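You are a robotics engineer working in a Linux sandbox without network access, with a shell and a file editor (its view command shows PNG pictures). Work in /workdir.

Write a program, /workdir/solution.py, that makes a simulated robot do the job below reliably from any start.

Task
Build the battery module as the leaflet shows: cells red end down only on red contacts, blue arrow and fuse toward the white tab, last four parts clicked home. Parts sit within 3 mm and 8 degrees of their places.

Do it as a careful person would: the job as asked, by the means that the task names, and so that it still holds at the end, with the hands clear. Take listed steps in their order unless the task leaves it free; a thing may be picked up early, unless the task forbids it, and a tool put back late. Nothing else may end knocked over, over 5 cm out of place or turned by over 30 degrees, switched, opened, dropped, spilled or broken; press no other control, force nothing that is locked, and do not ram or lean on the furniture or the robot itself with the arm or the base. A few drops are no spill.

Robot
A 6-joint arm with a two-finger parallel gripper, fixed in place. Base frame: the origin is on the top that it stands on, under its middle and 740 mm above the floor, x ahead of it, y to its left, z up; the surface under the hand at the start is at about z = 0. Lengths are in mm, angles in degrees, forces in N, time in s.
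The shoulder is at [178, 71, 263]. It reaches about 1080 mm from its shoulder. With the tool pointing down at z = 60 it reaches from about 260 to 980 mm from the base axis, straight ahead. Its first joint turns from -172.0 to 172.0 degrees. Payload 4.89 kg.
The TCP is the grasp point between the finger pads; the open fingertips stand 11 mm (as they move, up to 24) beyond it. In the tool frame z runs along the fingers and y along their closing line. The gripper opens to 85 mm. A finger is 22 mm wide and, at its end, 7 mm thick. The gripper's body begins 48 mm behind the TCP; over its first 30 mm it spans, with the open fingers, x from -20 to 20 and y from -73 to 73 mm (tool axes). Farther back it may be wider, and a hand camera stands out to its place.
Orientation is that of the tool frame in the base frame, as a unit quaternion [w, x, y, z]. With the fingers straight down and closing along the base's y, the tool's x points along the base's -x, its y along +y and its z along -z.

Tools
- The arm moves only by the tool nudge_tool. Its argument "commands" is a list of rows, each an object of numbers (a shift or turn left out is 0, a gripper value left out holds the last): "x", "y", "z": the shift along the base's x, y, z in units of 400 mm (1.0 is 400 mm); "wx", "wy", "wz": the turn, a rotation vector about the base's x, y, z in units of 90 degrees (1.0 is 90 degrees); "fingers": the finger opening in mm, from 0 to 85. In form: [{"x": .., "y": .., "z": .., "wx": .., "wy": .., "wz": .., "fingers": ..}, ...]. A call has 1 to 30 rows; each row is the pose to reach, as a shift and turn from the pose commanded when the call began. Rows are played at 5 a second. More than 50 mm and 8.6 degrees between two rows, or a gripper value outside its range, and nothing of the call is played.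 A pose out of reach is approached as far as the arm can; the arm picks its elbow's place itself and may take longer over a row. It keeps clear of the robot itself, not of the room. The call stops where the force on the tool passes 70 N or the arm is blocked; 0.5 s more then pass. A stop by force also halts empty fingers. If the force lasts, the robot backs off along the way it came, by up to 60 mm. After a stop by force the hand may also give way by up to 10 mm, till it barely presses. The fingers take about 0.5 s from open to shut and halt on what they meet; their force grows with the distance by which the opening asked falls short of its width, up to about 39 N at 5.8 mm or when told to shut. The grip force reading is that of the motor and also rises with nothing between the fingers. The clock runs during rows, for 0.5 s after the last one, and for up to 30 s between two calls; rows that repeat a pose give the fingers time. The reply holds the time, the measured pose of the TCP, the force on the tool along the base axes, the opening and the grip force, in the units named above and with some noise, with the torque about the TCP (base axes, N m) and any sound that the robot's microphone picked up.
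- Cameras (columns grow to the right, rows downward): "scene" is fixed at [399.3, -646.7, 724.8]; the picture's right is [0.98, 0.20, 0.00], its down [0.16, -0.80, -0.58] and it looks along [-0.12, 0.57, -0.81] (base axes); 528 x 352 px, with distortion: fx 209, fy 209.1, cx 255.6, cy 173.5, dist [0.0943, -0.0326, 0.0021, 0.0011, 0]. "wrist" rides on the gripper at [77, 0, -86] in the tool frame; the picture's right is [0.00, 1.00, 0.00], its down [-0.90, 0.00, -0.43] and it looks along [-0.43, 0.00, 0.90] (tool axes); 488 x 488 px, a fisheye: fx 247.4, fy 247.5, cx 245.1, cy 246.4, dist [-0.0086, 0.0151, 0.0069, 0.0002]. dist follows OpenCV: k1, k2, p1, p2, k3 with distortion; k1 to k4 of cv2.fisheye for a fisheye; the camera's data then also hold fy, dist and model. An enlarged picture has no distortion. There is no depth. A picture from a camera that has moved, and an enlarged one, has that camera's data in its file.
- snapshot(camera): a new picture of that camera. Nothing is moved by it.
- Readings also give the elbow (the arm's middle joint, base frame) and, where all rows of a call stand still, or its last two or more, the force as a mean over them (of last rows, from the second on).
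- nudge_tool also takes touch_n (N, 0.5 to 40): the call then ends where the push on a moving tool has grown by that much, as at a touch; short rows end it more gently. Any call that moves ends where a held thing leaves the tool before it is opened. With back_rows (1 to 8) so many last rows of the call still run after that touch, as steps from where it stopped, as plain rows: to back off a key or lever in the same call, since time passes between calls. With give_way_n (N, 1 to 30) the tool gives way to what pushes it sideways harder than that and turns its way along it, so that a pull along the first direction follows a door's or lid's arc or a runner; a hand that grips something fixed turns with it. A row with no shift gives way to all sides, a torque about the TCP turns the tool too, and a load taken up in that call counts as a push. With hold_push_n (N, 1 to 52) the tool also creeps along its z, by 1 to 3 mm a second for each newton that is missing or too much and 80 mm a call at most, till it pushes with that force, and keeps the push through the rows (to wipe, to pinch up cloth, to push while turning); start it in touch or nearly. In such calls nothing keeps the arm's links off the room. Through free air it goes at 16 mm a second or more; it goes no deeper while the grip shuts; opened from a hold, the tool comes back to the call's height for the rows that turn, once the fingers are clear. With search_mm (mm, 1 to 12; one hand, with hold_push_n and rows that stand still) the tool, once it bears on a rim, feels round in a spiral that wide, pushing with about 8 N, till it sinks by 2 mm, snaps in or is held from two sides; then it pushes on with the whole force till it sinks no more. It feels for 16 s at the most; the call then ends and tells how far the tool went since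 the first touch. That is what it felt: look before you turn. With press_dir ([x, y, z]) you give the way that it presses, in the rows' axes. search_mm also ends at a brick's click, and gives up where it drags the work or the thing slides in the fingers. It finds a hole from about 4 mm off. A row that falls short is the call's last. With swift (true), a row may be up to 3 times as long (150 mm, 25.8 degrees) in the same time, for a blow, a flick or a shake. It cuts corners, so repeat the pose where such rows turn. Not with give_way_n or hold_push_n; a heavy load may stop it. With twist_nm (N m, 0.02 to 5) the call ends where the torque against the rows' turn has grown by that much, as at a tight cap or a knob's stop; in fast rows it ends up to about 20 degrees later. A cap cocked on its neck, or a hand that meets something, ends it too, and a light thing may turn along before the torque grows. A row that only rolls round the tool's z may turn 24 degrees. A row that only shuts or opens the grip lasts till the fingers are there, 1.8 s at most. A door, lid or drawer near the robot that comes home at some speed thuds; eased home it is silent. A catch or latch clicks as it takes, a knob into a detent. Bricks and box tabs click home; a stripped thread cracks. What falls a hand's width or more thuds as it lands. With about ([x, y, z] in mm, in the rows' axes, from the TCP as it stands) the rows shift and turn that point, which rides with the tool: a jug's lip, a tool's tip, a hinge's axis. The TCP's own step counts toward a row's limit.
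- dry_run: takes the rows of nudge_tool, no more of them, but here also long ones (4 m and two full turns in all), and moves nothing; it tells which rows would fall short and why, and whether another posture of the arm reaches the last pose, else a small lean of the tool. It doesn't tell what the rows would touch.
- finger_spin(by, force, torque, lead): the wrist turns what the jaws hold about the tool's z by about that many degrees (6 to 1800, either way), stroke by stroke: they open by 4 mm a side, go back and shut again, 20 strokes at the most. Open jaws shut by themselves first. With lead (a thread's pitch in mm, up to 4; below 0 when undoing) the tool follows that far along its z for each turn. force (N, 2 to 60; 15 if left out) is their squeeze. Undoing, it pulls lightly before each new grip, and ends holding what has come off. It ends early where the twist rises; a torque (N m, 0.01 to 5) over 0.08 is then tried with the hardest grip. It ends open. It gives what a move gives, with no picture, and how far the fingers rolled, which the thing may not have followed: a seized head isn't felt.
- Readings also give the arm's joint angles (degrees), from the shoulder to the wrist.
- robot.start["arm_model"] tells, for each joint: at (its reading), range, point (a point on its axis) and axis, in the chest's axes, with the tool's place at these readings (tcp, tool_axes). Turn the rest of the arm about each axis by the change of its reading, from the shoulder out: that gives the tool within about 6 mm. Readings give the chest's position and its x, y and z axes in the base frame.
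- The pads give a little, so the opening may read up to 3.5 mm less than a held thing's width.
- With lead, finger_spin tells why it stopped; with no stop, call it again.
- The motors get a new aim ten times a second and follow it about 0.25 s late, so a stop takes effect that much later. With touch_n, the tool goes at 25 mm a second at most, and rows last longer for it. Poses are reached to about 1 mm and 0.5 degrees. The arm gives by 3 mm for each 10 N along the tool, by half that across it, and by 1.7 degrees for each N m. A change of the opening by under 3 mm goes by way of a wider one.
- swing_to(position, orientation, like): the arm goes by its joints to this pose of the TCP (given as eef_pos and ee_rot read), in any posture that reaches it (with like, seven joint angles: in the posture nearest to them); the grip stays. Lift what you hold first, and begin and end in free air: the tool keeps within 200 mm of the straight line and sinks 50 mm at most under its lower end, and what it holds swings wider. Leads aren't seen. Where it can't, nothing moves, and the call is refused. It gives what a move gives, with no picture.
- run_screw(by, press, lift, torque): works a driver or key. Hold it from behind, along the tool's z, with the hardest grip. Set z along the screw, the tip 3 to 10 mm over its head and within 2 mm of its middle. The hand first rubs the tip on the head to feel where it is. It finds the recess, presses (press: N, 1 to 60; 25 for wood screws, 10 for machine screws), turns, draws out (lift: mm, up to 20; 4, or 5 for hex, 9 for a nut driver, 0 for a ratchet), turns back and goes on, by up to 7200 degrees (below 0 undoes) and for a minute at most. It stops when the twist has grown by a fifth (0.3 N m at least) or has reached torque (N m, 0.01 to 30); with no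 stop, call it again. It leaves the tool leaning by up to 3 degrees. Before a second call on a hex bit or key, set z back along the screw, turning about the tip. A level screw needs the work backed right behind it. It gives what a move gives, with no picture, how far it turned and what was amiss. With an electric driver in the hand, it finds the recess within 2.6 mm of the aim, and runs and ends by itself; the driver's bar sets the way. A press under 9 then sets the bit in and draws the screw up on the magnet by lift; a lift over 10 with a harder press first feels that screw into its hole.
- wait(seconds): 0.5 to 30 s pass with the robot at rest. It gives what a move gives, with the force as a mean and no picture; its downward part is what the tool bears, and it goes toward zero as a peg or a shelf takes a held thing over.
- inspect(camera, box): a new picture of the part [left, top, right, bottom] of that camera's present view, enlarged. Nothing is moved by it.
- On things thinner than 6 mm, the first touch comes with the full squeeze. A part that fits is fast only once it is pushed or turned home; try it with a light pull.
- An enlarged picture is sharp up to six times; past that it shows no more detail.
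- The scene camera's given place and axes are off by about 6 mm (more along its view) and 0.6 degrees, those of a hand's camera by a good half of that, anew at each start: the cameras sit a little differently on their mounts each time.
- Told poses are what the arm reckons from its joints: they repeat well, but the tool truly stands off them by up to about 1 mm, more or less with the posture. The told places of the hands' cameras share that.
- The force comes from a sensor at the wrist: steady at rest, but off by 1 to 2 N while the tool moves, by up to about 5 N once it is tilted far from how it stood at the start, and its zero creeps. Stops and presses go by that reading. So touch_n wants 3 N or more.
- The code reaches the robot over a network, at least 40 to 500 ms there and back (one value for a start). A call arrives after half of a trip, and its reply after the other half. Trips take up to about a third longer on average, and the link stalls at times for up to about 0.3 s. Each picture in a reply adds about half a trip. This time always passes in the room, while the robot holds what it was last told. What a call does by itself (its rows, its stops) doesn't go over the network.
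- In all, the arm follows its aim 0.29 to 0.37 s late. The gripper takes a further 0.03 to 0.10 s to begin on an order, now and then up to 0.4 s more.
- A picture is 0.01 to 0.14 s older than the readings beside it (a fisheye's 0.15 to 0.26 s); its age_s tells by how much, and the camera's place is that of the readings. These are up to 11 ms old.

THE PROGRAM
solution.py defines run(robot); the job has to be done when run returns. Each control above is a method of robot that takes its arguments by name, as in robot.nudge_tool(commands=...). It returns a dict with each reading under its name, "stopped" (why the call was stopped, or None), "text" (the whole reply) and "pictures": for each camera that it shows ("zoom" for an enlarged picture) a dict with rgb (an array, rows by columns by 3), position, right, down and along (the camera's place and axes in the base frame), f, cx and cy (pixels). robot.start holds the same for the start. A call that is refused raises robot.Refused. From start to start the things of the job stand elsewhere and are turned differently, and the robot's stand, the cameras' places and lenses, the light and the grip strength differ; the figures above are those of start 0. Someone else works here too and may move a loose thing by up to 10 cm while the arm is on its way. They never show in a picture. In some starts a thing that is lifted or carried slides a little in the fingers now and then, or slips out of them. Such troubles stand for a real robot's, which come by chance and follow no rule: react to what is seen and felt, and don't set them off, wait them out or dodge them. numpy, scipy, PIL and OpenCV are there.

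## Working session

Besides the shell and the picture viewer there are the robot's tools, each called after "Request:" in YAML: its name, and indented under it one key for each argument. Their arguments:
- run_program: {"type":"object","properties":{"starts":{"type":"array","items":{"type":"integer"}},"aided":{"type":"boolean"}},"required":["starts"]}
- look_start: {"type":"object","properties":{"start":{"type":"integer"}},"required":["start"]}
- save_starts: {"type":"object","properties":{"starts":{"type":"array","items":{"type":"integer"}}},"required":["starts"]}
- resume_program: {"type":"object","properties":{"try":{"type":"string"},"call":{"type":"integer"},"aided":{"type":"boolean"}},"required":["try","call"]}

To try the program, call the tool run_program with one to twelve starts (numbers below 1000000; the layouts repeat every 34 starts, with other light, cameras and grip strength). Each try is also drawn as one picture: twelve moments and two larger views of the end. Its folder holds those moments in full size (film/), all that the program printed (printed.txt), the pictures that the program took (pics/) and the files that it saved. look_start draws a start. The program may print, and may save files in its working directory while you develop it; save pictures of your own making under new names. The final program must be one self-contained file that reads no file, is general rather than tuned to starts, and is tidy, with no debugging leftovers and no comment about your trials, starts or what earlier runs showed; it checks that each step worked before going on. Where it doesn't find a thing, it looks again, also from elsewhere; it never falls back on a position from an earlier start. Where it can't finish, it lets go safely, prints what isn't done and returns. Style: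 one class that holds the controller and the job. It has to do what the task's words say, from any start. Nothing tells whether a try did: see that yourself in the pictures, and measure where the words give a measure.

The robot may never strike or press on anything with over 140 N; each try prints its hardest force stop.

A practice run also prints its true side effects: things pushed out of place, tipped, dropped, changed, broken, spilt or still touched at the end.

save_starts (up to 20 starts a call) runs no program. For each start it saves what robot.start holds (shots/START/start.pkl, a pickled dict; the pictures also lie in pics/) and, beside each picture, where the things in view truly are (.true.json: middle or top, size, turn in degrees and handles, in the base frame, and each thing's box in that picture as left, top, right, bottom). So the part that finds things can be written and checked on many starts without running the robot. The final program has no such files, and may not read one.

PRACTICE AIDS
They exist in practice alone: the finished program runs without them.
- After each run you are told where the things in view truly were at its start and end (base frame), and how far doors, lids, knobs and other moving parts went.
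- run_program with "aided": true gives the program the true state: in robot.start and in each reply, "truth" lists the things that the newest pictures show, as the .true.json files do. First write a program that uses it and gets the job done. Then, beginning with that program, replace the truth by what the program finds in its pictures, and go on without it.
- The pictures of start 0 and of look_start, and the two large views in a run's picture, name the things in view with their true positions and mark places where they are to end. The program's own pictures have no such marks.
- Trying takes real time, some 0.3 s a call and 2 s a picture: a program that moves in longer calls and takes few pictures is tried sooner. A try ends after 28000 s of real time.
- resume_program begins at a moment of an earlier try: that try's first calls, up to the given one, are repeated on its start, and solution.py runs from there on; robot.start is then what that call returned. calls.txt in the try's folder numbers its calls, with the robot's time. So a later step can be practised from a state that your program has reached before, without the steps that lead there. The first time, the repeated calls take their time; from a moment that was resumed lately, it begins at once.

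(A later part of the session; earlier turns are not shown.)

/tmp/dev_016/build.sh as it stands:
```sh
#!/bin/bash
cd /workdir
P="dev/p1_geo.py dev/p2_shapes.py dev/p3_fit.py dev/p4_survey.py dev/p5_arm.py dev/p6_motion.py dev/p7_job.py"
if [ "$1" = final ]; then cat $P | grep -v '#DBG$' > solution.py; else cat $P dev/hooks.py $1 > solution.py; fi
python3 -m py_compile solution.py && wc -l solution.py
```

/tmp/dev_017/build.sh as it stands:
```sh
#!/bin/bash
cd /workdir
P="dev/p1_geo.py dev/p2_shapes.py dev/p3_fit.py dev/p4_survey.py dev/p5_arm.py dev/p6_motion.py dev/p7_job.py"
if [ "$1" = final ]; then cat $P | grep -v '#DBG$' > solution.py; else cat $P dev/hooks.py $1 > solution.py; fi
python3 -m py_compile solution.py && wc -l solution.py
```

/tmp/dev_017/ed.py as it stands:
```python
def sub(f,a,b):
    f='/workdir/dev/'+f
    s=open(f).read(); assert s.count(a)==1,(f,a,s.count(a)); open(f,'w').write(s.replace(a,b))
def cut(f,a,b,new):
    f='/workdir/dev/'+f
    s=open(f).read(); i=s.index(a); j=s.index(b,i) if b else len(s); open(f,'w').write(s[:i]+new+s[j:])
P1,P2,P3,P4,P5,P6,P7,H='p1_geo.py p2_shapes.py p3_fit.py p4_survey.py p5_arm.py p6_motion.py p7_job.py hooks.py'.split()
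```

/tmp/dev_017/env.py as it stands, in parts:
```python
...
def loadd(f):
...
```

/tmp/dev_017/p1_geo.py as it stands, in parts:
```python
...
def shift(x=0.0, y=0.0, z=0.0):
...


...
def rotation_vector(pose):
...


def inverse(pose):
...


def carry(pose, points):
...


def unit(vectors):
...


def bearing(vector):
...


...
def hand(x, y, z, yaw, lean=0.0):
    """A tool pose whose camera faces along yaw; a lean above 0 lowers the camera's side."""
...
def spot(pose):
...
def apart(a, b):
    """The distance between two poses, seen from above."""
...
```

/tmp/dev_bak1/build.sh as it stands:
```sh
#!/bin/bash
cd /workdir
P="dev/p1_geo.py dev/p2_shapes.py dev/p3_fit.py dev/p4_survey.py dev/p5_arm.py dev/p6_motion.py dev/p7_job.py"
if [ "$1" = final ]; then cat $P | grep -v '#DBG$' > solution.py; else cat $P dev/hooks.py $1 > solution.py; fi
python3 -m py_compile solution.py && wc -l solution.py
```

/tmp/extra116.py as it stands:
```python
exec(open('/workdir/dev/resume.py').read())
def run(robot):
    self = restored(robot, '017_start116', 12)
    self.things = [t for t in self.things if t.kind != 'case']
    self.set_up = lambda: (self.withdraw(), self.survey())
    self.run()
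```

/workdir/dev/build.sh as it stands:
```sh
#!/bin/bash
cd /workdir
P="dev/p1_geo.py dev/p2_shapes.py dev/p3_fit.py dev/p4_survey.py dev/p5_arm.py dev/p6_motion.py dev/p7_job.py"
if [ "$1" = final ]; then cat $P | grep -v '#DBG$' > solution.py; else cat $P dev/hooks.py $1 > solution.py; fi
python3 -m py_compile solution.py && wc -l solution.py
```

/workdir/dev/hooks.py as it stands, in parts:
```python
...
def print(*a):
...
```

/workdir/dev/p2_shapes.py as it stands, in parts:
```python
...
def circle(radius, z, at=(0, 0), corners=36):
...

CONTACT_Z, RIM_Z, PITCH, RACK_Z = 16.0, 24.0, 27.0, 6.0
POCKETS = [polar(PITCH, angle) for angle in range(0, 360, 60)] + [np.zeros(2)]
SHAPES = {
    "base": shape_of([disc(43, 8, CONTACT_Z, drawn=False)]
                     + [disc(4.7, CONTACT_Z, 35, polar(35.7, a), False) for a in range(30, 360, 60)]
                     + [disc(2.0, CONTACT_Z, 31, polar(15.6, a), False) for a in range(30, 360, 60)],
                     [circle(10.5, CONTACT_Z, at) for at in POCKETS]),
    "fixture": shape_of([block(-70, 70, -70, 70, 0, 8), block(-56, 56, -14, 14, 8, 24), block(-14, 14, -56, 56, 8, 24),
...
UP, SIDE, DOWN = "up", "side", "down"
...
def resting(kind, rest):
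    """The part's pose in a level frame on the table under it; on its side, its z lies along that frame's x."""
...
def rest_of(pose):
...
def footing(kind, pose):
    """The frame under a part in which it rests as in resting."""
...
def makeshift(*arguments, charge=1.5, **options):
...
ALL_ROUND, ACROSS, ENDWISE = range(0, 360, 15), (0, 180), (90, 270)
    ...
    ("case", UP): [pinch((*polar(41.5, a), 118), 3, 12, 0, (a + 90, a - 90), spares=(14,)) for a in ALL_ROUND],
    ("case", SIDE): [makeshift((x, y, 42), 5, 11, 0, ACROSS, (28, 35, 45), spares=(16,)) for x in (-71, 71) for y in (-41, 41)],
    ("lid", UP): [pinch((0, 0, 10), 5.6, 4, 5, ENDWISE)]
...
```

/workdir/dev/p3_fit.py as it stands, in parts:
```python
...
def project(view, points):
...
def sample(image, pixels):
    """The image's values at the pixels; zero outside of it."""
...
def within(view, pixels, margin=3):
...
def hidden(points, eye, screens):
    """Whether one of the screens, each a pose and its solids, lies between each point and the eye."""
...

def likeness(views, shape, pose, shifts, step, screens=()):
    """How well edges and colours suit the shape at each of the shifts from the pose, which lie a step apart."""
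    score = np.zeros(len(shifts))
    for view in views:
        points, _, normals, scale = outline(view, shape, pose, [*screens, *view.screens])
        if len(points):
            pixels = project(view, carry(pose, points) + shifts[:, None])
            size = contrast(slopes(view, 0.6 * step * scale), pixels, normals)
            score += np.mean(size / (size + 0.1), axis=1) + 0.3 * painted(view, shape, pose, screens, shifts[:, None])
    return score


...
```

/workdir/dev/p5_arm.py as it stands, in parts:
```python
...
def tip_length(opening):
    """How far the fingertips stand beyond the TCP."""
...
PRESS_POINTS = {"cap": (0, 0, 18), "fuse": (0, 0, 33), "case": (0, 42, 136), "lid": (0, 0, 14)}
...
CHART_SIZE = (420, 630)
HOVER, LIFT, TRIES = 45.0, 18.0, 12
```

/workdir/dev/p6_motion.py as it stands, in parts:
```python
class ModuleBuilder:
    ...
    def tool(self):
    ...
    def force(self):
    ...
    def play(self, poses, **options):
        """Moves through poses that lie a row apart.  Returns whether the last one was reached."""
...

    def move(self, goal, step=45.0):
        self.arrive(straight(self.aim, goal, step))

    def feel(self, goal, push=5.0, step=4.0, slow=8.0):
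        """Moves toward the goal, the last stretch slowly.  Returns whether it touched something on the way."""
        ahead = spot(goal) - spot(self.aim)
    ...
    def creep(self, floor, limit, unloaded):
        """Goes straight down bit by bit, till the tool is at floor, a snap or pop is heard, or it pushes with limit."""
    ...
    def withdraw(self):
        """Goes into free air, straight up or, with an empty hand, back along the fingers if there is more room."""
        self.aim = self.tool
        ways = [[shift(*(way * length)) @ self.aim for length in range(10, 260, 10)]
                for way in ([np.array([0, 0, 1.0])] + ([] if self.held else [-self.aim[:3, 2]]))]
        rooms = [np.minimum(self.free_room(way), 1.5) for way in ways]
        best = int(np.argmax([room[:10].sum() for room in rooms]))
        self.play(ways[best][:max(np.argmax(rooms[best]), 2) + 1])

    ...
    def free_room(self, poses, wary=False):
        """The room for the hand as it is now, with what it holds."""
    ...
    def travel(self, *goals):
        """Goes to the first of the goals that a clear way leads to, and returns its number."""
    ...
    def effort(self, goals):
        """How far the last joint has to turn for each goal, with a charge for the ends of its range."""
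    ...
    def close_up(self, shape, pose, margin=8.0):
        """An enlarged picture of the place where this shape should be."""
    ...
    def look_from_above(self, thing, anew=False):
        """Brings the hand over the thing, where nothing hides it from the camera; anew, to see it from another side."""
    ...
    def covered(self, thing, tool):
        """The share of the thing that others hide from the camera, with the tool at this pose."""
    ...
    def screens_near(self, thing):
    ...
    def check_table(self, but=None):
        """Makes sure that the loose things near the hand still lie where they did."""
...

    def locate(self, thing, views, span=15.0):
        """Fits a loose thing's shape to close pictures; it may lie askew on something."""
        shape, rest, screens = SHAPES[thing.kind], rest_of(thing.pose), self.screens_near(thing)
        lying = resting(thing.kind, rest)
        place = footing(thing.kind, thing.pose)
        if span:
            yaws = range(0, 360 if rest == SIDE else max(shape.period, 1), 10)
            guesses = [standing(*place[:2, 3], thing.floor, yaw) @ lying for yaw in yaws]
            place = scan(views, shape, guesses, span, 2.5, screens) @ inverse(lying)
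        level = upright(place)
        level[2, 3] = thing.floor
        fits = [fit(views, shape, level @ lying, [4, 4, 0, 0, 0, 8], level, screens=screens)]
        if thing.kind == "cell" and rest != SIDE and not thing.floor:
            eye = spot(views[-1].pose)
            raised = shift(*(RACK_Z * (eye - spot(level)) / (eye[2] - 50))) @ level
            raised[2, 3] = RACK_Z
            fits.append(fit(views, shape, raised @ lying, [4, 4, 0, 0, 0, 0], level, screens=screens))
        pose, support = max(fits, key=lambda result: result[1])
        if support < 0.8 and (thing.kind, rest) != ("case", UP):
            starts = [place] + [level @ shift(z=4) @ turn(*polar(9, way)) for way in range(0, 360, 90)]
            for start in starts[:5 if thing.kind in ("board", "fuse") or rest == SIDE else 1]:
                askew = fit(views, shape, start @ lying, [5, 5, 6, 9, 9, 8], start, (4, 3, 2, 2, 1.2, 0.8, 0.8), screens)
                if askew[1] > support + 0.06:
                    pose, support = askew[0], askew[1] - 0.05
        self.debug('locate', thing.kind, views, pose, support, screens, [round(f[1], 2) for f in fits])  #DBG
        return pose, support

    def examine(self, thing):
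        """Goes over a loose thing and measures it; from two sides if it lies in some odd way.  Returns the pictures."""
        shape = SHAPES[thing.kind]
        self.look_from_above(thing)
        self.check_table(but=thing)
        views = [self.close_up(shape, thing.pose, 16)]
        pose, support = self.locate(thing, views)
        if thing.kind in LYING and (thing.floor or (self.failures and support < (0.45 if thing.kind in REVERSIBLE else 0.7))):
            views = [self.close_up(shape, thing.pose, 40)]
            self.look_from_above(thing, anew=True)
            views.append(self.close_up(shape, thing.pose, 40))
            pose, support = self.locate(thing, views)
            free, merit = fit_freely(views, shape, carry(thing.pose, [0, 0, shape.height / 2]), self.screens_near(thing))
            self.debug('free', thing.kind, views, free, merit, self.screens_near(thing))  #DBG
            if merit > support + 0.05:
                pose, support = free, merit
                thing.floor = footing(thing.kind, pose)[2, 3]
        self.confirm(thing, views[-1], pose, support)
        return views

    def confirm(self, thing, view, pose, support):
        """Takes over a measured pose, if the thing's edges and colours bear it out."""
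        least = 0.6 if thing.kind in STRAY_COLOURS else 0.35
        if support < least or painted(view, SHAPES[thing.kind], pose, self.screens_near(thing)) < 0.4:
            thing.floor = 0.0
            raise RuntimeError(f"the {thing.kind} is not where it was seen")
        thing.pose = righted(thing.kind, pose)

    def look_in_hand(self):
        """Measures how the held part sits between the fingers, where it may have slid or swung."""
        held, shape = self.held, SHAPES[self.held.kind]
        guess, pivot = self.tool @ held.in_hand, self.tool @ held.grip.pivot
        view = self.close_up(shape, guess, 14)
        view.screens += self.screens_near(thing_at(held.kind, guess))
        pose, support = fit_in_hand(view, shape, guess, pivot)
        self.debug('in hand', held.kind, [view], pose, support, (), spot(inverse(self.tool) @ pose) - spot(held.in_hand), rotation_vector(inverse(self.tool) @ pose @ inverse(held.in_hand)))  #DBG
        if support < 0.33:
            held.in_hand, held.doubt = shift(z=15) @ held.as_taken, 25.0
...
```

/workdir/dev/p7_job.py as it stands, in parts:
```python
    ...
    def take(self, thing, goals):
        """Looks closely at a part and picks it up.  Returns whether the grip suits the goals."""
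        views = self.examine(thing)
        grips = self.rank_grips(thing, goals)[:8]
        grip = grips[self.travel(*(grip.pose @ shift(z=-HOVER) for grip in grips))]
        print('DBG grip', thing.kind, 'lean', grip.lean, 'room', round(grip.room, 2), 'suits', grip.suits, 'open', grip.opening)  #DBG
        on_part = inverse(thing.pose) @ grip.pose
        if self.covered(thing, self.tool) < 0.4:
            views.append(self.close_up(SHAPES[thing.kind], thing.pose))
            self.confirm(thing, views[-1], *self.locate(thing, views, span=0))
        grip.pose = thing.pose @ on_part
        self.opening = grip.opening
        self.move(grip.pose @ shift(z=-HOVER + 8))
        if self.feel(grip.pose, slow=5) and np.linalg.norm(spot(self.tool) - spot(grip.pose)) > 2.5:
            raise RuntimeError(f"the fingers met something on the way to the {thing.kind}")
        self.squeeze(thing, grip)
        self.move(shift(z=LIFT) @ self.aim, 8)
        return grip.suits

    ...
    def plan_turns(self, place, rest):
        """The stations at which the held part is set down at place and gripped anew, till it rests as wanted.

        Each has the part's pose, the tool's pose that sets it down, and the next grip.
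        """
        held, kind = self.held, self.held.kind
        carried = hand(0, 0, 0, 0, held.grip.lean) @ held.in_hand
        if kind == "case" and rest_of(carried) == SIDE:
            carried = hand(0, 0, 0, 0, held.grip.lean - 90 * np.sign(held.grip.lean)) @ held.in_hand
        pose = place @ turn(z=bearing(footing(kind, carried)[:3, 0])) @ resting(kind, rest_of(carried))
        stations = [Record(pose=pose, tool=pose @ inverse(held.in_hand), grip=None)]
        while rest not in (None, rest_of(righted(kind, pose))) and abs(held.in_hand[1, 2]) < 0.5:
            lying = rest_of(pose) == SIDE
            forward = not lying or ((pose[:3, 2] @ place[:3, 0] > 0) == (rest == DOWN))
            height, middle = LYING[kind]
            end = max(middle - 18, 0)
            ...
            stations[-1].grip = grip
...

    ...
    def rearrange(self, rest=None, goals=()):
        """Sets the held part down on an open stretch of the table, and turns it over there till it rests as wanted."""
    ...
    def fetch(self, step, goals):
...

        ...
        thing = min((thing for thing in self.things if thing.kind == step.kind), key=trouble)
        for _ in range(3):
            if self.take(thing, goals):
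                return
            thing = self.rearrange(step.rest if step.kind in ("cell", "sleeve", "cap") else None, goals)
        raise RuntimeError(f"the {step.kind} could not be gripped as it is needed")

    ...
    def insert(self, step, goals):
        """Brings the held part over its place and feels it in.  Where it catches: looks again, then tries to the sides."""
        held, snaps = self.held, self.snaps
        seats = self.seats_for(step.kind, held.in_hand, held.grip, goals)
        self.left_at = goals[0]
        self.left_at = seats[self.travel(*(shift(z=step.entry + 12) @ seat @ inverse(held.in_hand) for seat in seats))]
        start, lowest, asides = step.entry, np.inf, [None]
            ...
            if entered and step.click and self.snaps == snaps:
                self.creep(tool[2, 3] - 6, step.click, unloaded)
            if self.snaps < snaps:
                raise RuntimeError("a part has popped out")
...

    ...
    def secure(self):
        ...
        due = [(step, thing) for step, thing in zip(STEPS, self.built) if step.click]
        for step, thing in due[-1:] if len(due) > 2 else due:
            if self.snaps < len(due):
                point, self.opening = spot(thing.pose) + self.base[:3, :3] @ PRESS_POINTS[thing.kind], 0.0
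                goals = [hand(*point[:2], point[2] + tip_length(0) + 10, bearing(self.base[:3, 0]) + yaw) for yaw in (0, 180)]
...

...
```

View /workdir/dev/m.png

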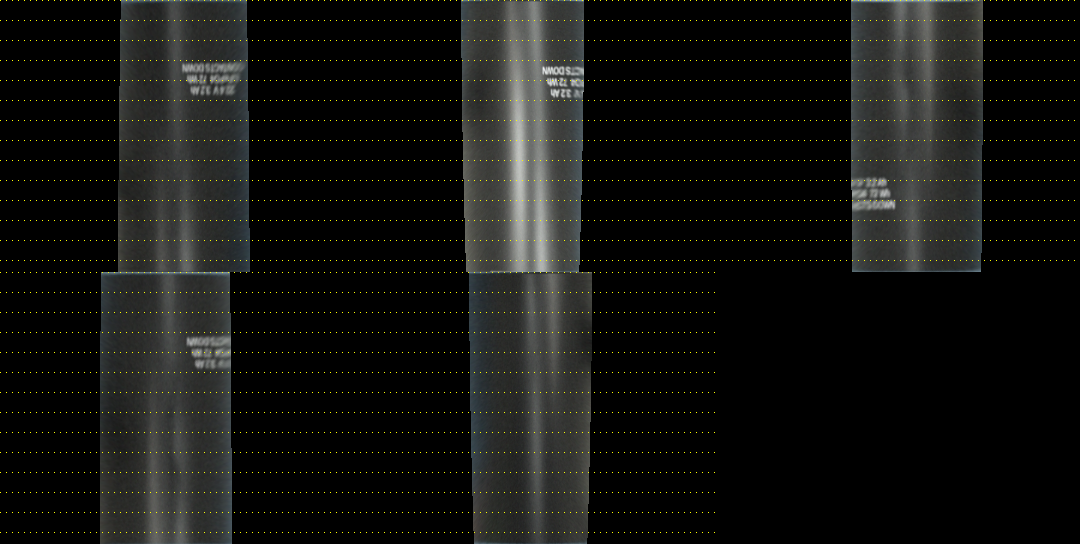

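```bash
cd /workdir && python3 - <<'EOF'
exec(open('/workdir/dev/ed.py').read())
sub(P7,'''                self.creep(tool[2, 3] - 6, step.click, unloaded)
''','''                self.creep(tool[2, 3] - 6, LID_REST if step.kind == "lid" else step.click, unloaded)
''')
sub(P7,'''        """Brings the held part over its place and feels it in.  Where it catches: looks again, then tries to the sides."""
''','''        """Brings the held part over its place and feels it in.  Where it catches: looks again, then tries to the sides.

        The lid is only set on, to be pressed later: a lid that snaps while it is gripped can lever the case off.
        """
''')
cut(P7,'''        for step, thing in due[-1:] if len(due) > 2 else due:''','''        if self.snaps < len(due):
            raise RuntimeError("a part has not clicked home")''','''        order = due[3:] or due[2:] + due[:2]
        for step, thing in order:
            if self.snaps < len(due):
                point, self.opening = spot(thing.pose) + self.base[:3, :3] @ PRESS_POINTS[thing.kind], 0.0
                top = max(other.pose[2, 3] + SHAPES[other.kind].height for _, other in due) + 10
                goals = [hand(*point[:2], top + tip_length(0), bearing(self.base[:3, 0]) + yaw) for yaw in (0, 180)]
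                self.travel(*(goals[k] for k in np.argsort(self.effort(goals))))
                unloaded, above = self.force[2], shift(z=20) @ self.aim
                self.move(shift(z=point[2] + 5 - top) @ self.aim, 8)
                self.creep(self.aim[2, 3] - 12, step.click + self.failures, unloaded)
                self.move(above, 15)
''')
sub(P5,'HOVER, LIFT, TRIES = 45.0, 18.0, 12','HOVER, LIFT, LID_REST, TRIES = 45.0, 18.0, 3.5, 12')
EOF
sed -n '/def secure/,/def build/p' dev/p7_job.py; dev/build.sh /tmp/extra116.py
```

```text
    def secure(self):
        """Presses with the fingertips on the parts that should have snapped in, as long as one of the snaps is lacking."""
        due = [(step, thing) for step, thing in zip(STEPS, self.built) if step.click]
        order = due[3:] or due[2:] + due[:2]
        for step, thing in order:
            if self.snaps < len(due):
                point, self.opening = spot(thing.pose) + self.base[:3, :3] @ PRESS_POINTS[thing.kind], 0.0
                top = max(other.pose[2, 3] + SHAPES[other.kind].height for _, other in due) + 10
                goals = [hand(*point[:2], top + tip_length(0), bearing(self.base[:3, 0]) + yaw) for yaw in (0, 180)]
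                self.travel(*(goals[k] for k in np.argsort(self.effort(goals))))
                unloaded, above = self.force[2], shift(z=20) @ self.aim
                self.move(shift(z=point[2] + 5 - top) @ self.aim, 8)
                self.creep(self.aim[2, 3] - 12, step.click + self.failures, unloaded)
                self.move(above, 15)
        if self.snaps < len(due):
            raise RuntimeError("a part has not clicked home")

    def build(self):
1813 solution.py
```

Request:
resume_program:
  try: "runs/017_start116"
  call: 520
  aided: true

```text
start 116: the program ran to its end; ended at 1847 s after 977 calls; force stops 0; side effects: none; picture: runs/025_start116/film.png
truly, at the start (base frame, mm): green battery cell middle [798.0, -241.0, 33.0], turned 157.0 degrees; green battery cell middle [676.0, -303.0, 39.0], turned 143.0 degrees; green battery cell middle [644.0, -382.0, 33.0], turned -24.0 degrees; green battery cell middle [523.0, -323.0, 33.0], turned 153.0 degrees; green battery cell middle [702.0, -247.0, 39.0], turned -148.0 degrees; green battery cell middle [554.0, -99.0, 33.0], turned -22.0 degrees; green battery cell middle [493.0, -139.0, 33.0], turned 95.0 degrees; bus plate middle [351.0, -137.0, 27.0], turned 28.0 degrees; spacer sleeve middle [234.0, -246.0, 13.0], turned 37.0 degrees; guard board middle [248.0, -359.0, 16.0], turned 34.0 degrees; retainer cap middle [48.0, -517.0, 9.0], turned -51.0 degrees; orange fuse middle [55.0, -241.0, 5.0], turned 158.0 degrees; module case middle [541.0, -413.0, 68.0], turned -158.0 degrees; module lid middle [48.0, -392.0, 7.0], turned -168.0 degrees; board rest middle [206.0, -375.0, 5.0], turned 177.0 degrees; module leaflet middle [486.0, -606.0, 133.0], turned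 173.0 degrees
truly, at the end (base frame, mm): bus plate middle [401.0, -313.0, 100.0], turned -178.0 degrees; guard board middle [401.0, -313.0, 121.0], turned -178.0 degrees; retainer cap middle [400.0, -313.0, 124.0], turned -92.0 degrees; orange fuse middle [400.0, -288.0, 132.0], turned -177.0 degrees; module case middle [401.0, -311.0, 92.0], turned -10.0 degrees; module lid middle [48.0, -392.0, 7.0], turned -168.0 degrees; contact base middle [400.0, -307.0, 22.0], turned -179.0 degrees; board rest middle [205.0, -374.0, 5.0], turned 178.0 degrees; fuse block middle [145.0, -295.0, 9.0], turned 180.0 degrees; cell rack middle [650.0, -275.0, 9.0], turned -180.0 degrees; module leaflet middle [486.0, -606.0, 133.0], turned 173.0 degrees
Trouble: the case is not where it was seen. @ 786.2
Trouble: a part has not clicked home. @ 998.3
Trouble: a part has not clicked home. @ 1069.4
Trouble: a part has not clicked home. @ 1140.5
Trouble: a part has not clicked home. @ 1220.2
Trouble: a part has not clicked home. @ 1300.5
Trouble: a part has not clicked home. @ 1389.0
Trouble: a part has not clicked home. @ 1475.4
Trouble: a part has not clicked home. @ 1576.4
Trouble: there is no clear way. @ 1601.5
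Trouble: a part has not clicked home. @ 1707.7
Trouble: there is no clear way. @ 1741.3
Trouble: a part has not clicked home. @ 1844.0
Given up, as too many tries have failed.  Not done: lid. @ 1844.0
```

```bash
cd /workdir && grep -v -E 'DBG (creep|stock)' runs/025_start116/log.txt | cut -c1-200 | head -40; grep -A22 'DBG felt' runs/025_start116/log.txt | grep creep | head -24 | cut -c10-50 | tr '\n' ';'
```

```text
DBG STEP 12 case t 777.4
DBG 1 t786 locate case 0.29 [ 616.3 -473.6   41.2] tilt 88.9 [0.15] | true-est [-26.3  20.6   1.8] tilt 90 yaw -125.0
Trouble: the case is not where it was seen.
DBG STEP 12 case t 824.2
DBG 2 t832 locate case 0.31 [ 615.9 -474.1   41.5] tilt 88.7 [0.28] | true-est [-25.9  21.1   1.5] tilt 90 yaw -125.0
DBG 3 t836 locate case 0.23 [ 614.5 -473.2   42. ] tilt 92.2 [0.19] | true-est [-24.5  20.2   1. ] tilt 90 yaw -125.0
DBG 4 t836 free case 0.38 [ 589.2 -455.4   39. ] tilt 87.3 | true-est [0.8 2.4 4. ] tilt 90 yaw -125.0
DBG grip case lean -28 room 1.3 suits False open 21
DBG 5 t847 locate case 0.45 [ 588.6 -454.9   41.5] tilt 89.2 [0.4] | true-est [1.4 1.9 1.5] tilt 90 yaw -125.0
DBG squeeze gap 3.2 F [ 0.  -2.   1.3] off [ 0.  -1.1 -0.2]
DBG 6 t875 locate case 0.55 [ 493.2 -134.7   68. ] tilt 0.0 [0.55] | true-est [0.8 0.7 0. ] tilt 180 yaw -23.0
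DBG grip case lean 0 room 3.0 suits True open 17
DBG 7 t878 locate case 0.50 [ 493.2 -134.7   68. ] tilt 0.0 [0.5] | true-est [0.8 0.7 0. ] tilt 180 yaw -23.0
DBG squeeze gap 3.2 F [-0.2  0.4  2. ] off [ 0.5 -0.  -0.1]
DBG 8 t889 in hand case 0.52 [ 399.5 -308.7  228.4] tilt 4.4 [ 6.9 -1.4  8.7] [ 0.5  4.2 -0.1] | true-est [1.5 1.7 0.6] tilt 176 yaw -12.0
DBG felt [-0.1 -0.4  4.3] [-0.5  0.3  0.8] False
DBG 9 t932 built case 0.73 [ 398.5 -311.    91.8] tilt 0.2 [-0.7  0.6 -0.2] [0.  0.2 0.4] | true-est [1.5 1.  0.2] tilt 180 yaw -11.0
DBG STEP 13 lid t 931.7
DBG heard: pop 1 nudge_tool
Trouble: a part has not clicked home.
DBG STEP 13 lid t 1008.0
DBG heard: snap 2 nudge_tool
DBG heard: pop 1 nudge_tool
Trouble: a part has not clicked home.
DBG STEP 13 lid t 1078.9
DBG heard: snap 2 nudge_tool
DBG heard: pop 1 nudge_tool
Trouble: a part has not clicked home.
DBG STEP 13 lid t 1157.6
DBG heard: snap 2 nudge_tool
DBG heard: pop 1 nudge_tool
Trouble: a part has not clicked home.
DBG STEP 13 lid t 1237.1
DBG heard: snap 2 nudge_tool
DBG heard: pop 1 nudge_tool
Trouble: a part has not clicked home.
DBG STEP 13 lid t 1325.9
DBG heard: snap 2 nudge_tool
DBG heard: pop 1 nudge_tool
Trouble: a part has not clicked home.
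 9.0 [-0.6  0.4  0.2]; 9.0 [-0.4  0.6  0. ]; 7.8 [-0.3  0.8  0.4]; 7.6 [-0.7  1.1  0.3]; 6.2 [-0.5  0.2  0.3]; 5.4 [-0.2  0.4  0.8]; 5.4 [-0.6  0.1  0.9]; 5.3 [-0.5  0.3  3.2]; 5.3 [-0.5  1.2  5.7]; 5.3 [-0.9 -0.3  8.1]; 5.3 [-0.5 -0.4  7.8]; 5.3 [ 0.5  1.4 10.7]; 5.2 [-0.6 -0.9 12.7]; 5.1 [ 0.3 -0.5 15.2]; 4.9 [ 0.1 -0.1 17.4]; 4.9 [ 0.7 -0.2 17.3]; 4.8 [-0.3 -1.  19.7]; 4.8 [-1.  -1.6 22.4]; 4.8 [-0.5 -1.6 21.8]; 4.9 [-1.4 -0.9 24.3]; 4.8 [-1.2 -1.2 26.9];
```

```bash
cd /workdir && python3 - <<'EOF'
exec(open('/workdir/dev/ed.py').read())
sub(P2,'''    ("case", SIDE): [makeshift((x, y, 42), 5, 11, 0, ACROSS, (28, 35, 45), spares=(16,)) for x in (-71, 71) for y in (-41, 41)],''',
'''    ("case", SIDE): [makeshift((x, y, 42), 5, 11, 0, ACROSS, (28, 35, 45), spares=(16,), charge=charge)
                     for x, charge in ((71, 0), (-71, 6)) for y in (-41, 41)],''')
sub(P3,'''def likeness(views''','''def lettering(view, case, z, screens):
    """How much print shows on the case's wall at this height; its highlights run lengthwise and do not count."""
    rings = np.array([circle(42.8, z + step, corners=120) for step in np.arange(-10, 10.1, 0.5)])
    middles, eye = carry(case, rings[20]), spot(view.pose)
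    facing = np.sum(unit(middles - carry(case, [0, 0, z])) * unit(eye - middles), axis=1) > 0.35
    shown = facing & ~hidden(middles, eye, [*screens, *view.screens]) & within(view, project(view, middles), 30)
    grey = sample(view.rgb.min(axis=2).astype(np.float32), project(view, carry(case, rings)))
    return np.sum(np.abs(np.diff(grey, axis=0)).mean(axis=0)[shown])


def likeness(views''')
sub(P6,'''        shape = SHAPES[thing.kind]
        self.look_from_above(thing)
        self.check_table(but=thing)
        views = [self.close_up(shape, thing.pose, 16)]
        pose, support = self.locate(thing, views)
''','''        shape = SHAPES[thing.kind]
        span = 40.0 if (thing.kind, rest_of(thing.pose)) == ("case", SIDE) else 15.0
        self.look_from_above(thing)
        self.check_table(but=thing)
        views = [self.close_up(shape, thing.pose, span + 1)]
        pose, support = self.locate(thing, views, span)
''')
sub(P6,'''            pose, support = self.locate(thing, views)
            free, merit''','''            pose, support = self.locate(thing, views, span)
            free, merit''')
sub(P6,'def locate(self, thing, views, span=15.0):','def locate(self, thing, views, span):')
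sub(P6,'''        self.confirm(thing, views[-1], pose, support)
        return views
''','''        self.confirm(thing, views[-1], pose, support)
        if (thing.kind, rest_of(thing.pose)) == ("case", SIDE):
            self.read_label(thing)
        return views

    def read_label(self, case):
        """Looks at a lying case from both sides, and takes the end nearer to its label for the bottom."""
        shape, prints = SHAPES["case"], np.zeros(2)
        for side in (90, -90):
            goals = [hand(*carry(case.pose, [0, 0, 68]), bearing(case.pose[:3, 2]) + side + change, lean) @ shift(z=-170)
                     for lean in (40, 25, 10, -5) for change in (0, 30, -30)]
            goals = [goal for goal, room in zip(goals, self.free_room(goals)) if room >= 1 and self.covered(case, goal) < 0.4]
            if goals:
                self.travel(*goals)
                view = self.close_up(shape, case.pose)
                prints += [lettering(view, case.pose, z, self.screens_near(case)) for z in (LABEL_Z, shape.height - LABEL_Z)]
                self.debug('label', 'case', [view], case.pose, 0, (), prints)  #DBG
        if prints[1] > prints[0]:
            case.pose = case.pose @ resting("case", DOWN)
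''')
sub(P2,'CONTACT_Z, RIM_Z, PITCH, RACK_Z = 16.0, 24.0, 27.0, 6.0','CONTACT_Z, RIM_Z, PITCH, RACK_Z, LABEL_Z = 16.0, 24.0, 27.0, 6.0, 40.0')
sub(P7,'''        if kind == "case" and rest_of(carried) == SIDE:
            carried = hand(0, 0, 0, 0, held.grip.lean - 90 * np.sign(held.grip.lean)) @ held.in_hand
''','''        raised = hand(0, 0, 0, 0, held.grip.lean - 90 * np.sign(held.grip.lean)) @ held.in_hand
        if kind == "case" and rest_of(raised) == UP:
            carried = raised
''')
sub(P7,'''            thing = self.rearrange(step.rest if''','''            thing = self.rearrange(step.rest if''')
sub(P7,'''        for _ in range(3):
            if self.take(thing, goals):''','''        for _ in range(4):
            if self.take(thing, goals):''')
EOF
cat > /tmp/t2.py <<'EOF'
exec(open('/workdir/dev/env.py').read())
for f in ('020_start116/d004','020_start116/d005','019_start116/d007','019_start116/d018','020_start116/d007'):
    d=loadd(f'/workdir/runs/{f}.pkl'); p=d['pose']
    print(f,[[round(float(lettering(v,p,z,d['screens']))) for z in (40,96)] for v in d['views']])
EOF
python3 /tmp/t2.py; dev/build.sh /tmp/extra116.py
```

```text
020_start116/d004 [[45, 288], [45, 206]]
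020_start116/d005 [[45, 284], [44, 203], [48, 232]]
019_start116/d007 [[191, 39], [166, 47]]
019_start116/d018 [[44, 215], [49, 147]]
020_start116/d007 [[57, 57], [45, 51]]
1843 solution.py
```

Request:
resume_program:
  try: "runs/017_start116"
  call: 520
  aided: true

```text
start 116: the program ran to its end; ended at 898 s after 189 calls; force stops 1, the hardest at 462 N; side effects: retainer on the floor; picture: runs/026_start116/film.png
truly, at the start (base frame, mm): green battery cell middle [798.0, -241.0, 33.0], turned 157.0 degrees; green battery cell middle [676.0, -303.0, 39.0], turned 143.0 degrees; green battery cell middle [644.0, -382.0, 33.0], turned -24.0 degrees; green battery cell middle [523.0, -323.0, 33.0], turned 153.0 degrees; green battery cell middle [702.0, -247.0, 39.0], turned -148.0 degrees; green battery cell middle [554.0, -99.0, 33.0], turned -22.0 degrees; green battery cell middle [493.0, -139.0, 33.0], turned 95.0 degrees; bus plate middle [351.0, -137.0, 27.0], turned 28.0 degrees; spacer sleeve middle [234.0, -246.0, 13.0], turned 37.0 degrees; guard board middle [248.0, -359.0, 16.0], turned 34.0 degrees; retainer cap middle [48.0, -517.0, 9.0], turned -51.0 degrees; orange fuse middle [55.0, -241.0, 5.0], turned 158.0 degrees; module case middle [541.0, -413.0, 68.0], turned -158.0 degrees; module lid middle [48.0, -392.0, 7.0], turned -168.0 degrees; board rest middle [206.0, -375.0, 5.0], turned 177.0 degrees; module leaflet middle [486.0, -606.0, 133.0], turned 173.0 degrees
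truly, at the end (base frame, mm): green battery cell middle [399.0, -310.0, 48.0], turned 127.0 degrees; green battery cell middle [376.0, -323.0, 48.0], turned -21.0 degrees; green battery cell middle [423.0, -296.0, 48.0], turned -46.0 degrees; green battery cell middle [377.0, -297.0, 48.0], turned 153.0 degrees; green battery cell middle [423.0, -324.0, 48.0], turned 114.0 degrees; green battery cell middle [400.0, -282.0, 48.0], turned -101.0 degrees; green battery cell middle [399.0, -337.0, 48.0], turned 81.0 degrees; bus plate middle [556.0, -415.0, 22.0], turned 114.0 degrees; guard board middle [542.0, -244.0, 26.0], turned -126.0 degrees; orange fuse middle [565.0, -259.0, 28.0], turned -128.0 degrees; module case middle [680.0, -486.0, 43.0], turned -112.0 degrees; module lid middle [48.0, -392.0, 7.0], turned -168.0 degrees
Trouble: the arm did not get there (stopped in row 8: the arm was blocked (forearm on something outside); the commanded pose is now the measured one). @ 807.9
Trouble: there is no clear way. @ 809.9
Trouble: there is no clear way. @ 825.3
Trouble: there is no clear way. @ 833.1
Trouble: there is no clear way. @ 841.4
Trouble: there is no clear way. @ 848.8
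Trouble: there is no clear way. @ 854.7
Trouble: there is no clear way. @ 862.2
Trouble: there is no clear way. @ 868.1
Trouble: there is no clear way. @ 875.5
Trouble: there is no clear way. @ 882.8
Trouble: there is no clear way. @ 889.6
Given up, as too many tries have failed.  Not done: case, lid. @ 889.6
```

```bash
cd /workdir && grep -v -E 'DBG (creep|stock)' runs/026_start116/log.txt | cut -c1-330 | head -16; awk '$2>785 && $2<812' runs/026_start116/calls.txt | tr '\n' ';'; ls runs/026_start116/film
```

```text
DBG STEP 12 case t 776.1
DBG 1 t784 locate case 0.85 [ 589.3 -454.7   40.8] tilt 90.1 [0.45] | true-est [0.7 1.7 2.2] tilt 90 yaw -125.0
DBG 2 t790 label case 0.00 [ 589.3 -454.7   40.8] tilt 90.1 [ 61.1 350.2] | true-est [0.7 1.7 2.2] tilt 90 yaw -125.0
DBG 3 t796 label case 0.00 [ 589.3 -454.7   40.8] tilt 90.1 [114.8 451.5] | true-est [0.7 1.7 2.2] tilt 90 yaw -125.0
DBG grip case lean -28 room 1.19 suits False open 21
DBG 4 t805 locate case 0.55 [ 589.4 -454.7   41.8] tilt 89.8 [0.41] | true-est [0.6 1.7 1.2] tilt 90 yaw -125.0
DBG heard: pop, thud 1 nudge_tool
DBG reply 807.9 [ 604.2 -451.3  172.1] [ 89.9 -51.7   6.2] 21.1 ['the forearm leant on something, up to 179 N', 'heard: pop, thud', 'hardest press of base, trunk or arm so far: 152 N', 'stops so far: 1', 'stopped in row 8: the arm was blocked (forearm on something outside); the commanded pose is now the measured o']
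Trouble: the arm did not get there (stopped in row 8: the arm was blocked (forearm on something outside); the commanded pose is now the measured one).
DBG reply 809.9 [ 730.8 -425.3  305.6] [ 401.  -177.    92.5] 21.1 ['the forearm leant on something, up to 439 N', 'hardest press of base, trunk or arm so far: 438 N', 'stops so far: 2, the hardest at 462 N', 'stopped in row 3: the force on the tool passed its limit at 462 N (the readings are from after the stop); the ']
DBG dry run falls short 25 0 [ 627.6 -331.3  340. ]
DBG dry run falls short 25 0 [ 627.6 -331.3  340. ]
DBG dry run falls short 50 0 [ 627.6 -331.3  340. ]
DBG dry run falls short 50 0 [ 627.6 -331.3  340. ]
DBG dry run falls short 75 0 [ 627.6 -331.3  340. ]
DBG dry run falls short 75 0 [ 627.6 -331.3  340. ]
554 785.5 s dry_run;555 790.2 s nudge_tool;556 790.3 s inspect;557 790.6 s dry_run;558 796.1 s nudge_tool;559 796.1 s inspect;560 796.4 s dry_run;561 803.1 s nudge_tool;562 804.8 s nudge_tool;563 804.9 s inspect;564 807.9 s nudge_tool;565 809.9 s nudge_tool;00_738s.png
01_738s.png
02_780s.png
03_780s.png
04_780s.png
05_821s.png
06_821s.png
07_868s.png
08_868s.png
09_868s.png
10_898s.png
11_898s.png
```

View /workdir/runs/026_start116/film.png

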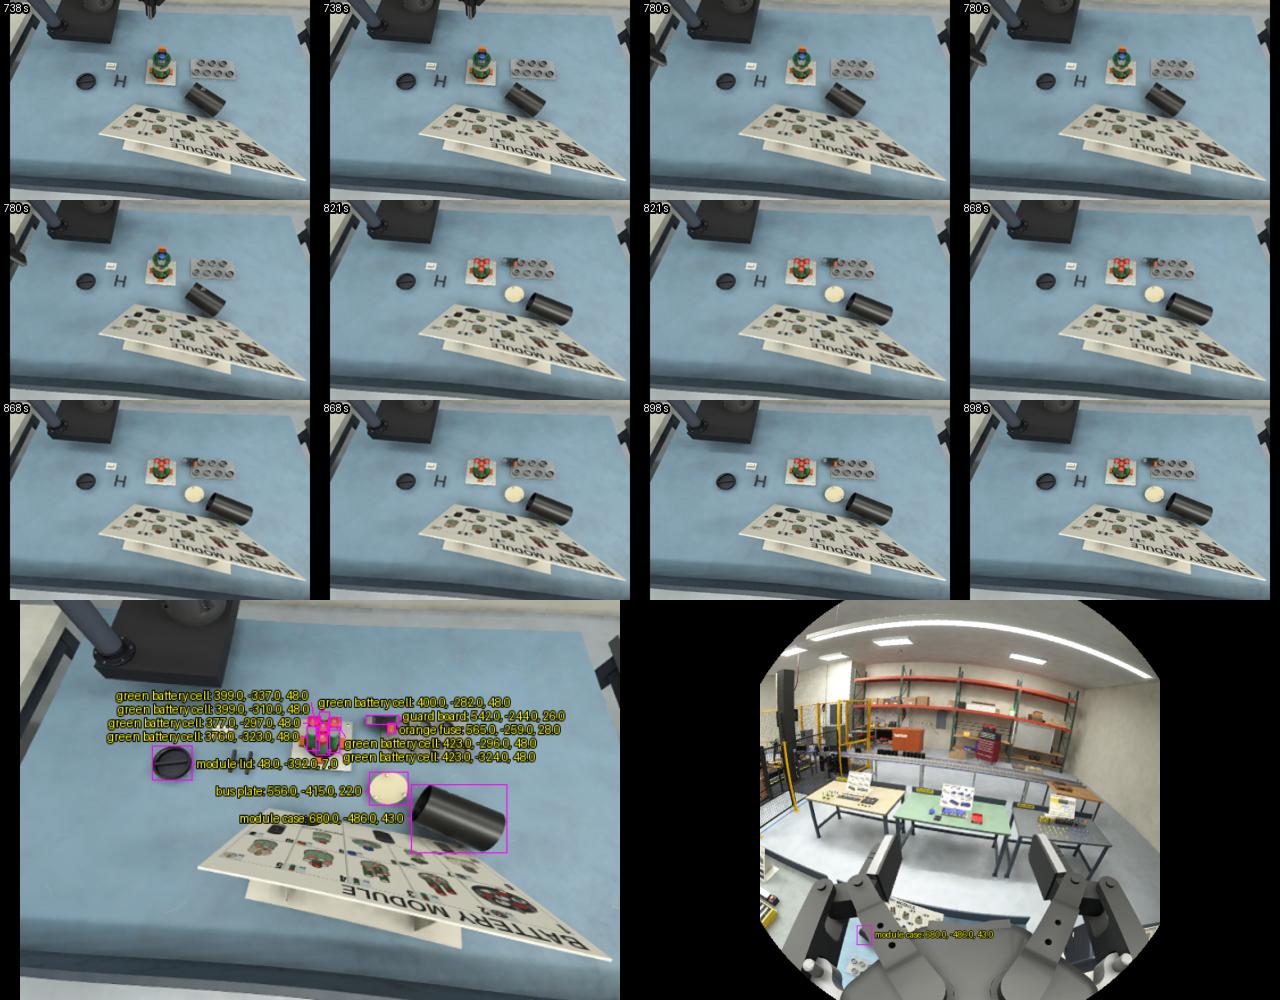

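```bash
cd /workdir && python3 - <<'EOF'
exec(open('/workdir/dev/ed.py').read())
sub(P7,'on_part = inverse(thing.pose) @ grip.pose','on_part = inverse(footing(thing.kind, thing.pose)) @ grip.pose')
sub(P7,'grip.pose = thing.pose @ on_part','grip.pose = footing(thing.kind, thing.pose) @ on_part')
sub(P6,'''    def move(self, goal, step=45.0):
        self.arrive''','''    def move(self, goal, step=45.0):
        """Goes straight to a goal close by.  The way is not planned, so wide turns and swings are refused."""
        if apart(goal, self.aim) > 70 or np.linalg.norm(rotation_vector(goal @ inverse(self.aim))) > 30:
            raise RuntimeError("the goal has changed too much for a direct move")
        self.arrive''')
sub(P6,'''        self.play(ways[best][:max(np.argmax(rooms[best]), 2) + 1])''','''        self.play(ways[best][:max(np.argmax(rooms[best]), 2) + 1], touch_n=12.0)''')
EOF
grep -n 'self.move(\|self.play(\|self.arrive(\|self.feel(' dev/p6_motion.py dev/p7_job.py | cut -c1-170; dev/build.sh /tmp/extra116.py
```

```text
dev/p6_motion.py:75:        if not self.play(poses[:-1] + [last, goal, goal]):
dev/p6_motion.py:84:        self.arrive(straight(self.aim, goal, step))
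dev/p6_motion.py:91:        return not self.play(fast + straight(([self.aim] + fast)[-1], goal, 1.6), touch_n=push)
dev/p6_motion.py:99:            self.play([shift(z=-0.8) @ self.aim])
dev/p6_motion.py:103:        self.play([shift(z=max(self.tool[2, 3] - self.aim[2, 3], 0.0)) @ self.aim] * 2)
dev/p6_motion.py:107:        self.play([self.aim] * 3)
dev/p6_motion.py:110:        self.move(self.aim @ shift(z=-length), 15)
dev/p6_motion.py:119:        self.play(ways[best][:max(np.argmax(rooms[best]), 2) + 1], touch_n=12.0)
dev/p6_motion.py:189:                self.arrive(way)
dev/p6_motion.py:265:        self.move(shift(z=340 - self.aim[2, 3]) @ self.aim)
dev/p7_job.py:63:        self.move(grip.pose @ shift(z=-HOVER + 8))
dev/p7_job.py:64:        if self.feel(grip.pose, slow=5) and np.linalg.norm(spot(self.tool) - spot(grip.pose)) > 2.5:
dev/p7_job.py:67:        self.move(shift(z=LIFT) @ self.aim, 8)
dev/p7_job.py:83:        self.move(shift(z=7 + doubt) @ tool, 15)
dev/p7_job.py:84:        if not self.feel(shift(z=-4 - doubt) @ tool, 3.5, slow=11 + 2 * doubt) or self.tool[2, 3] > tool[2, 3] + 4 + doubt:
dev/p7_job.py:95:        if not self.play(poses + [grip.pose] * 2):
dev/p7_job.py:172:                self.arrive(straight(self.aim, raised[0] @ inverse(station.grip.pivot), 12)
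dev/p7_job.py:222:                if self.feel(pose, 3.5, 2.4):
dev/p7_job.py:225:            self.feel(way[-1], 6.0, slow=step.slack + 4)
dev/p7_job.py:245:            self.move(entry, 15)
dev/p7_job.py:259:            self.play(straight(self.aim, shift(z=tool[2, 3] + start + 3 - self.aim[2, 3]) @ self.aim, 8))
dev/p7_job.py:313:                self.move(shift(z=point[2] + 5 - top) @ self.aim, 8)
dev/p7_job.py:315:                self.move(above, 15)
dev/p7_job.py:372:            self.feel(shift(z=-self.aim[2, 3]) @ self.aim)
1846 solution.py
```

Request:
resume_program:
  try: "runs/017_start116"
  call: 520
  aided: true

```text
start 116: the program ran to its end; ended at 1001 s after 181 calls; force stops 0; side effects: none; picture: runs/027_start116/film.png
truly, at the start (base frame, mm): green battery cell middle [798.0, -241.0, 33.0], turned 157.0 degrees; green battery cell middle [676.0, -303.0, 39.0], turned 143.0 degrees; green battery cell middle [644.0, -382.0, 33.0], turned -24.0 degrees; green battery cell middle [523.0, -323.0, 33.0], turned 153.0 degrees; green battery cell middle [702.0, -247.0, 39.0], turned -148.0 degrees; green battery cell middle [554.0, -99.0, 33.0], turned -22.0 degrees; green battery cell middle [493.0, -139.0, 33.0], turned 95.0 degrees; bus plate middle [351.0, -137.0, 27.0], turned 28.0 degrees; spacer sleeve middle [234.0, -246.0, 13.0], turned 37.0 degrees; guard board middle [248.0, -359.0, 16.0], turned 34.0 degrees; retainer cap middle [48.0, -517.0, 9.0], turned -51.0 degrees; orange fuse middle [55.0, -241.0, 5.0], turned 158.0 degrees; module case middle [541.0, -413.0, 68.0], turned -158.0 degrees; module lid middle [48.0, -392.0, 7.0], turned -168.0 degrees; board rest middle [206.0, -375.0, 5.0], turned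 177.0 degrees; module leaflet middle [486.0, -606.0, 133.0], turned 173.0 degrees
truly, at the end (base frame, mm): module case middle [400.0, -310.0, 92.0], turned 163.0 degrees; module lid middle [400.0, -310.0, 161.0], turned -150.0 degrees; contact base middle [400.0, -307.0, 22.0], turned -180.0 degrees; board rest middle [205.0, -374.0, 5.0], turned 178.0 degrees; module leaflet middle [486.0, -606.0, 133.0], turned 173.0 degrees; fuse block middle [145.0, -295.0, 9.0], turned 180.0 degrees; cell rack middle [650.0, -275.0, 9.0], turned -180.0 degrees
The module is built. @ 997.1
```

```bash
cd /workdir && dev/build.sh && cp -r dev /tmp/dev_027
```

```text
1840 solution.py
```

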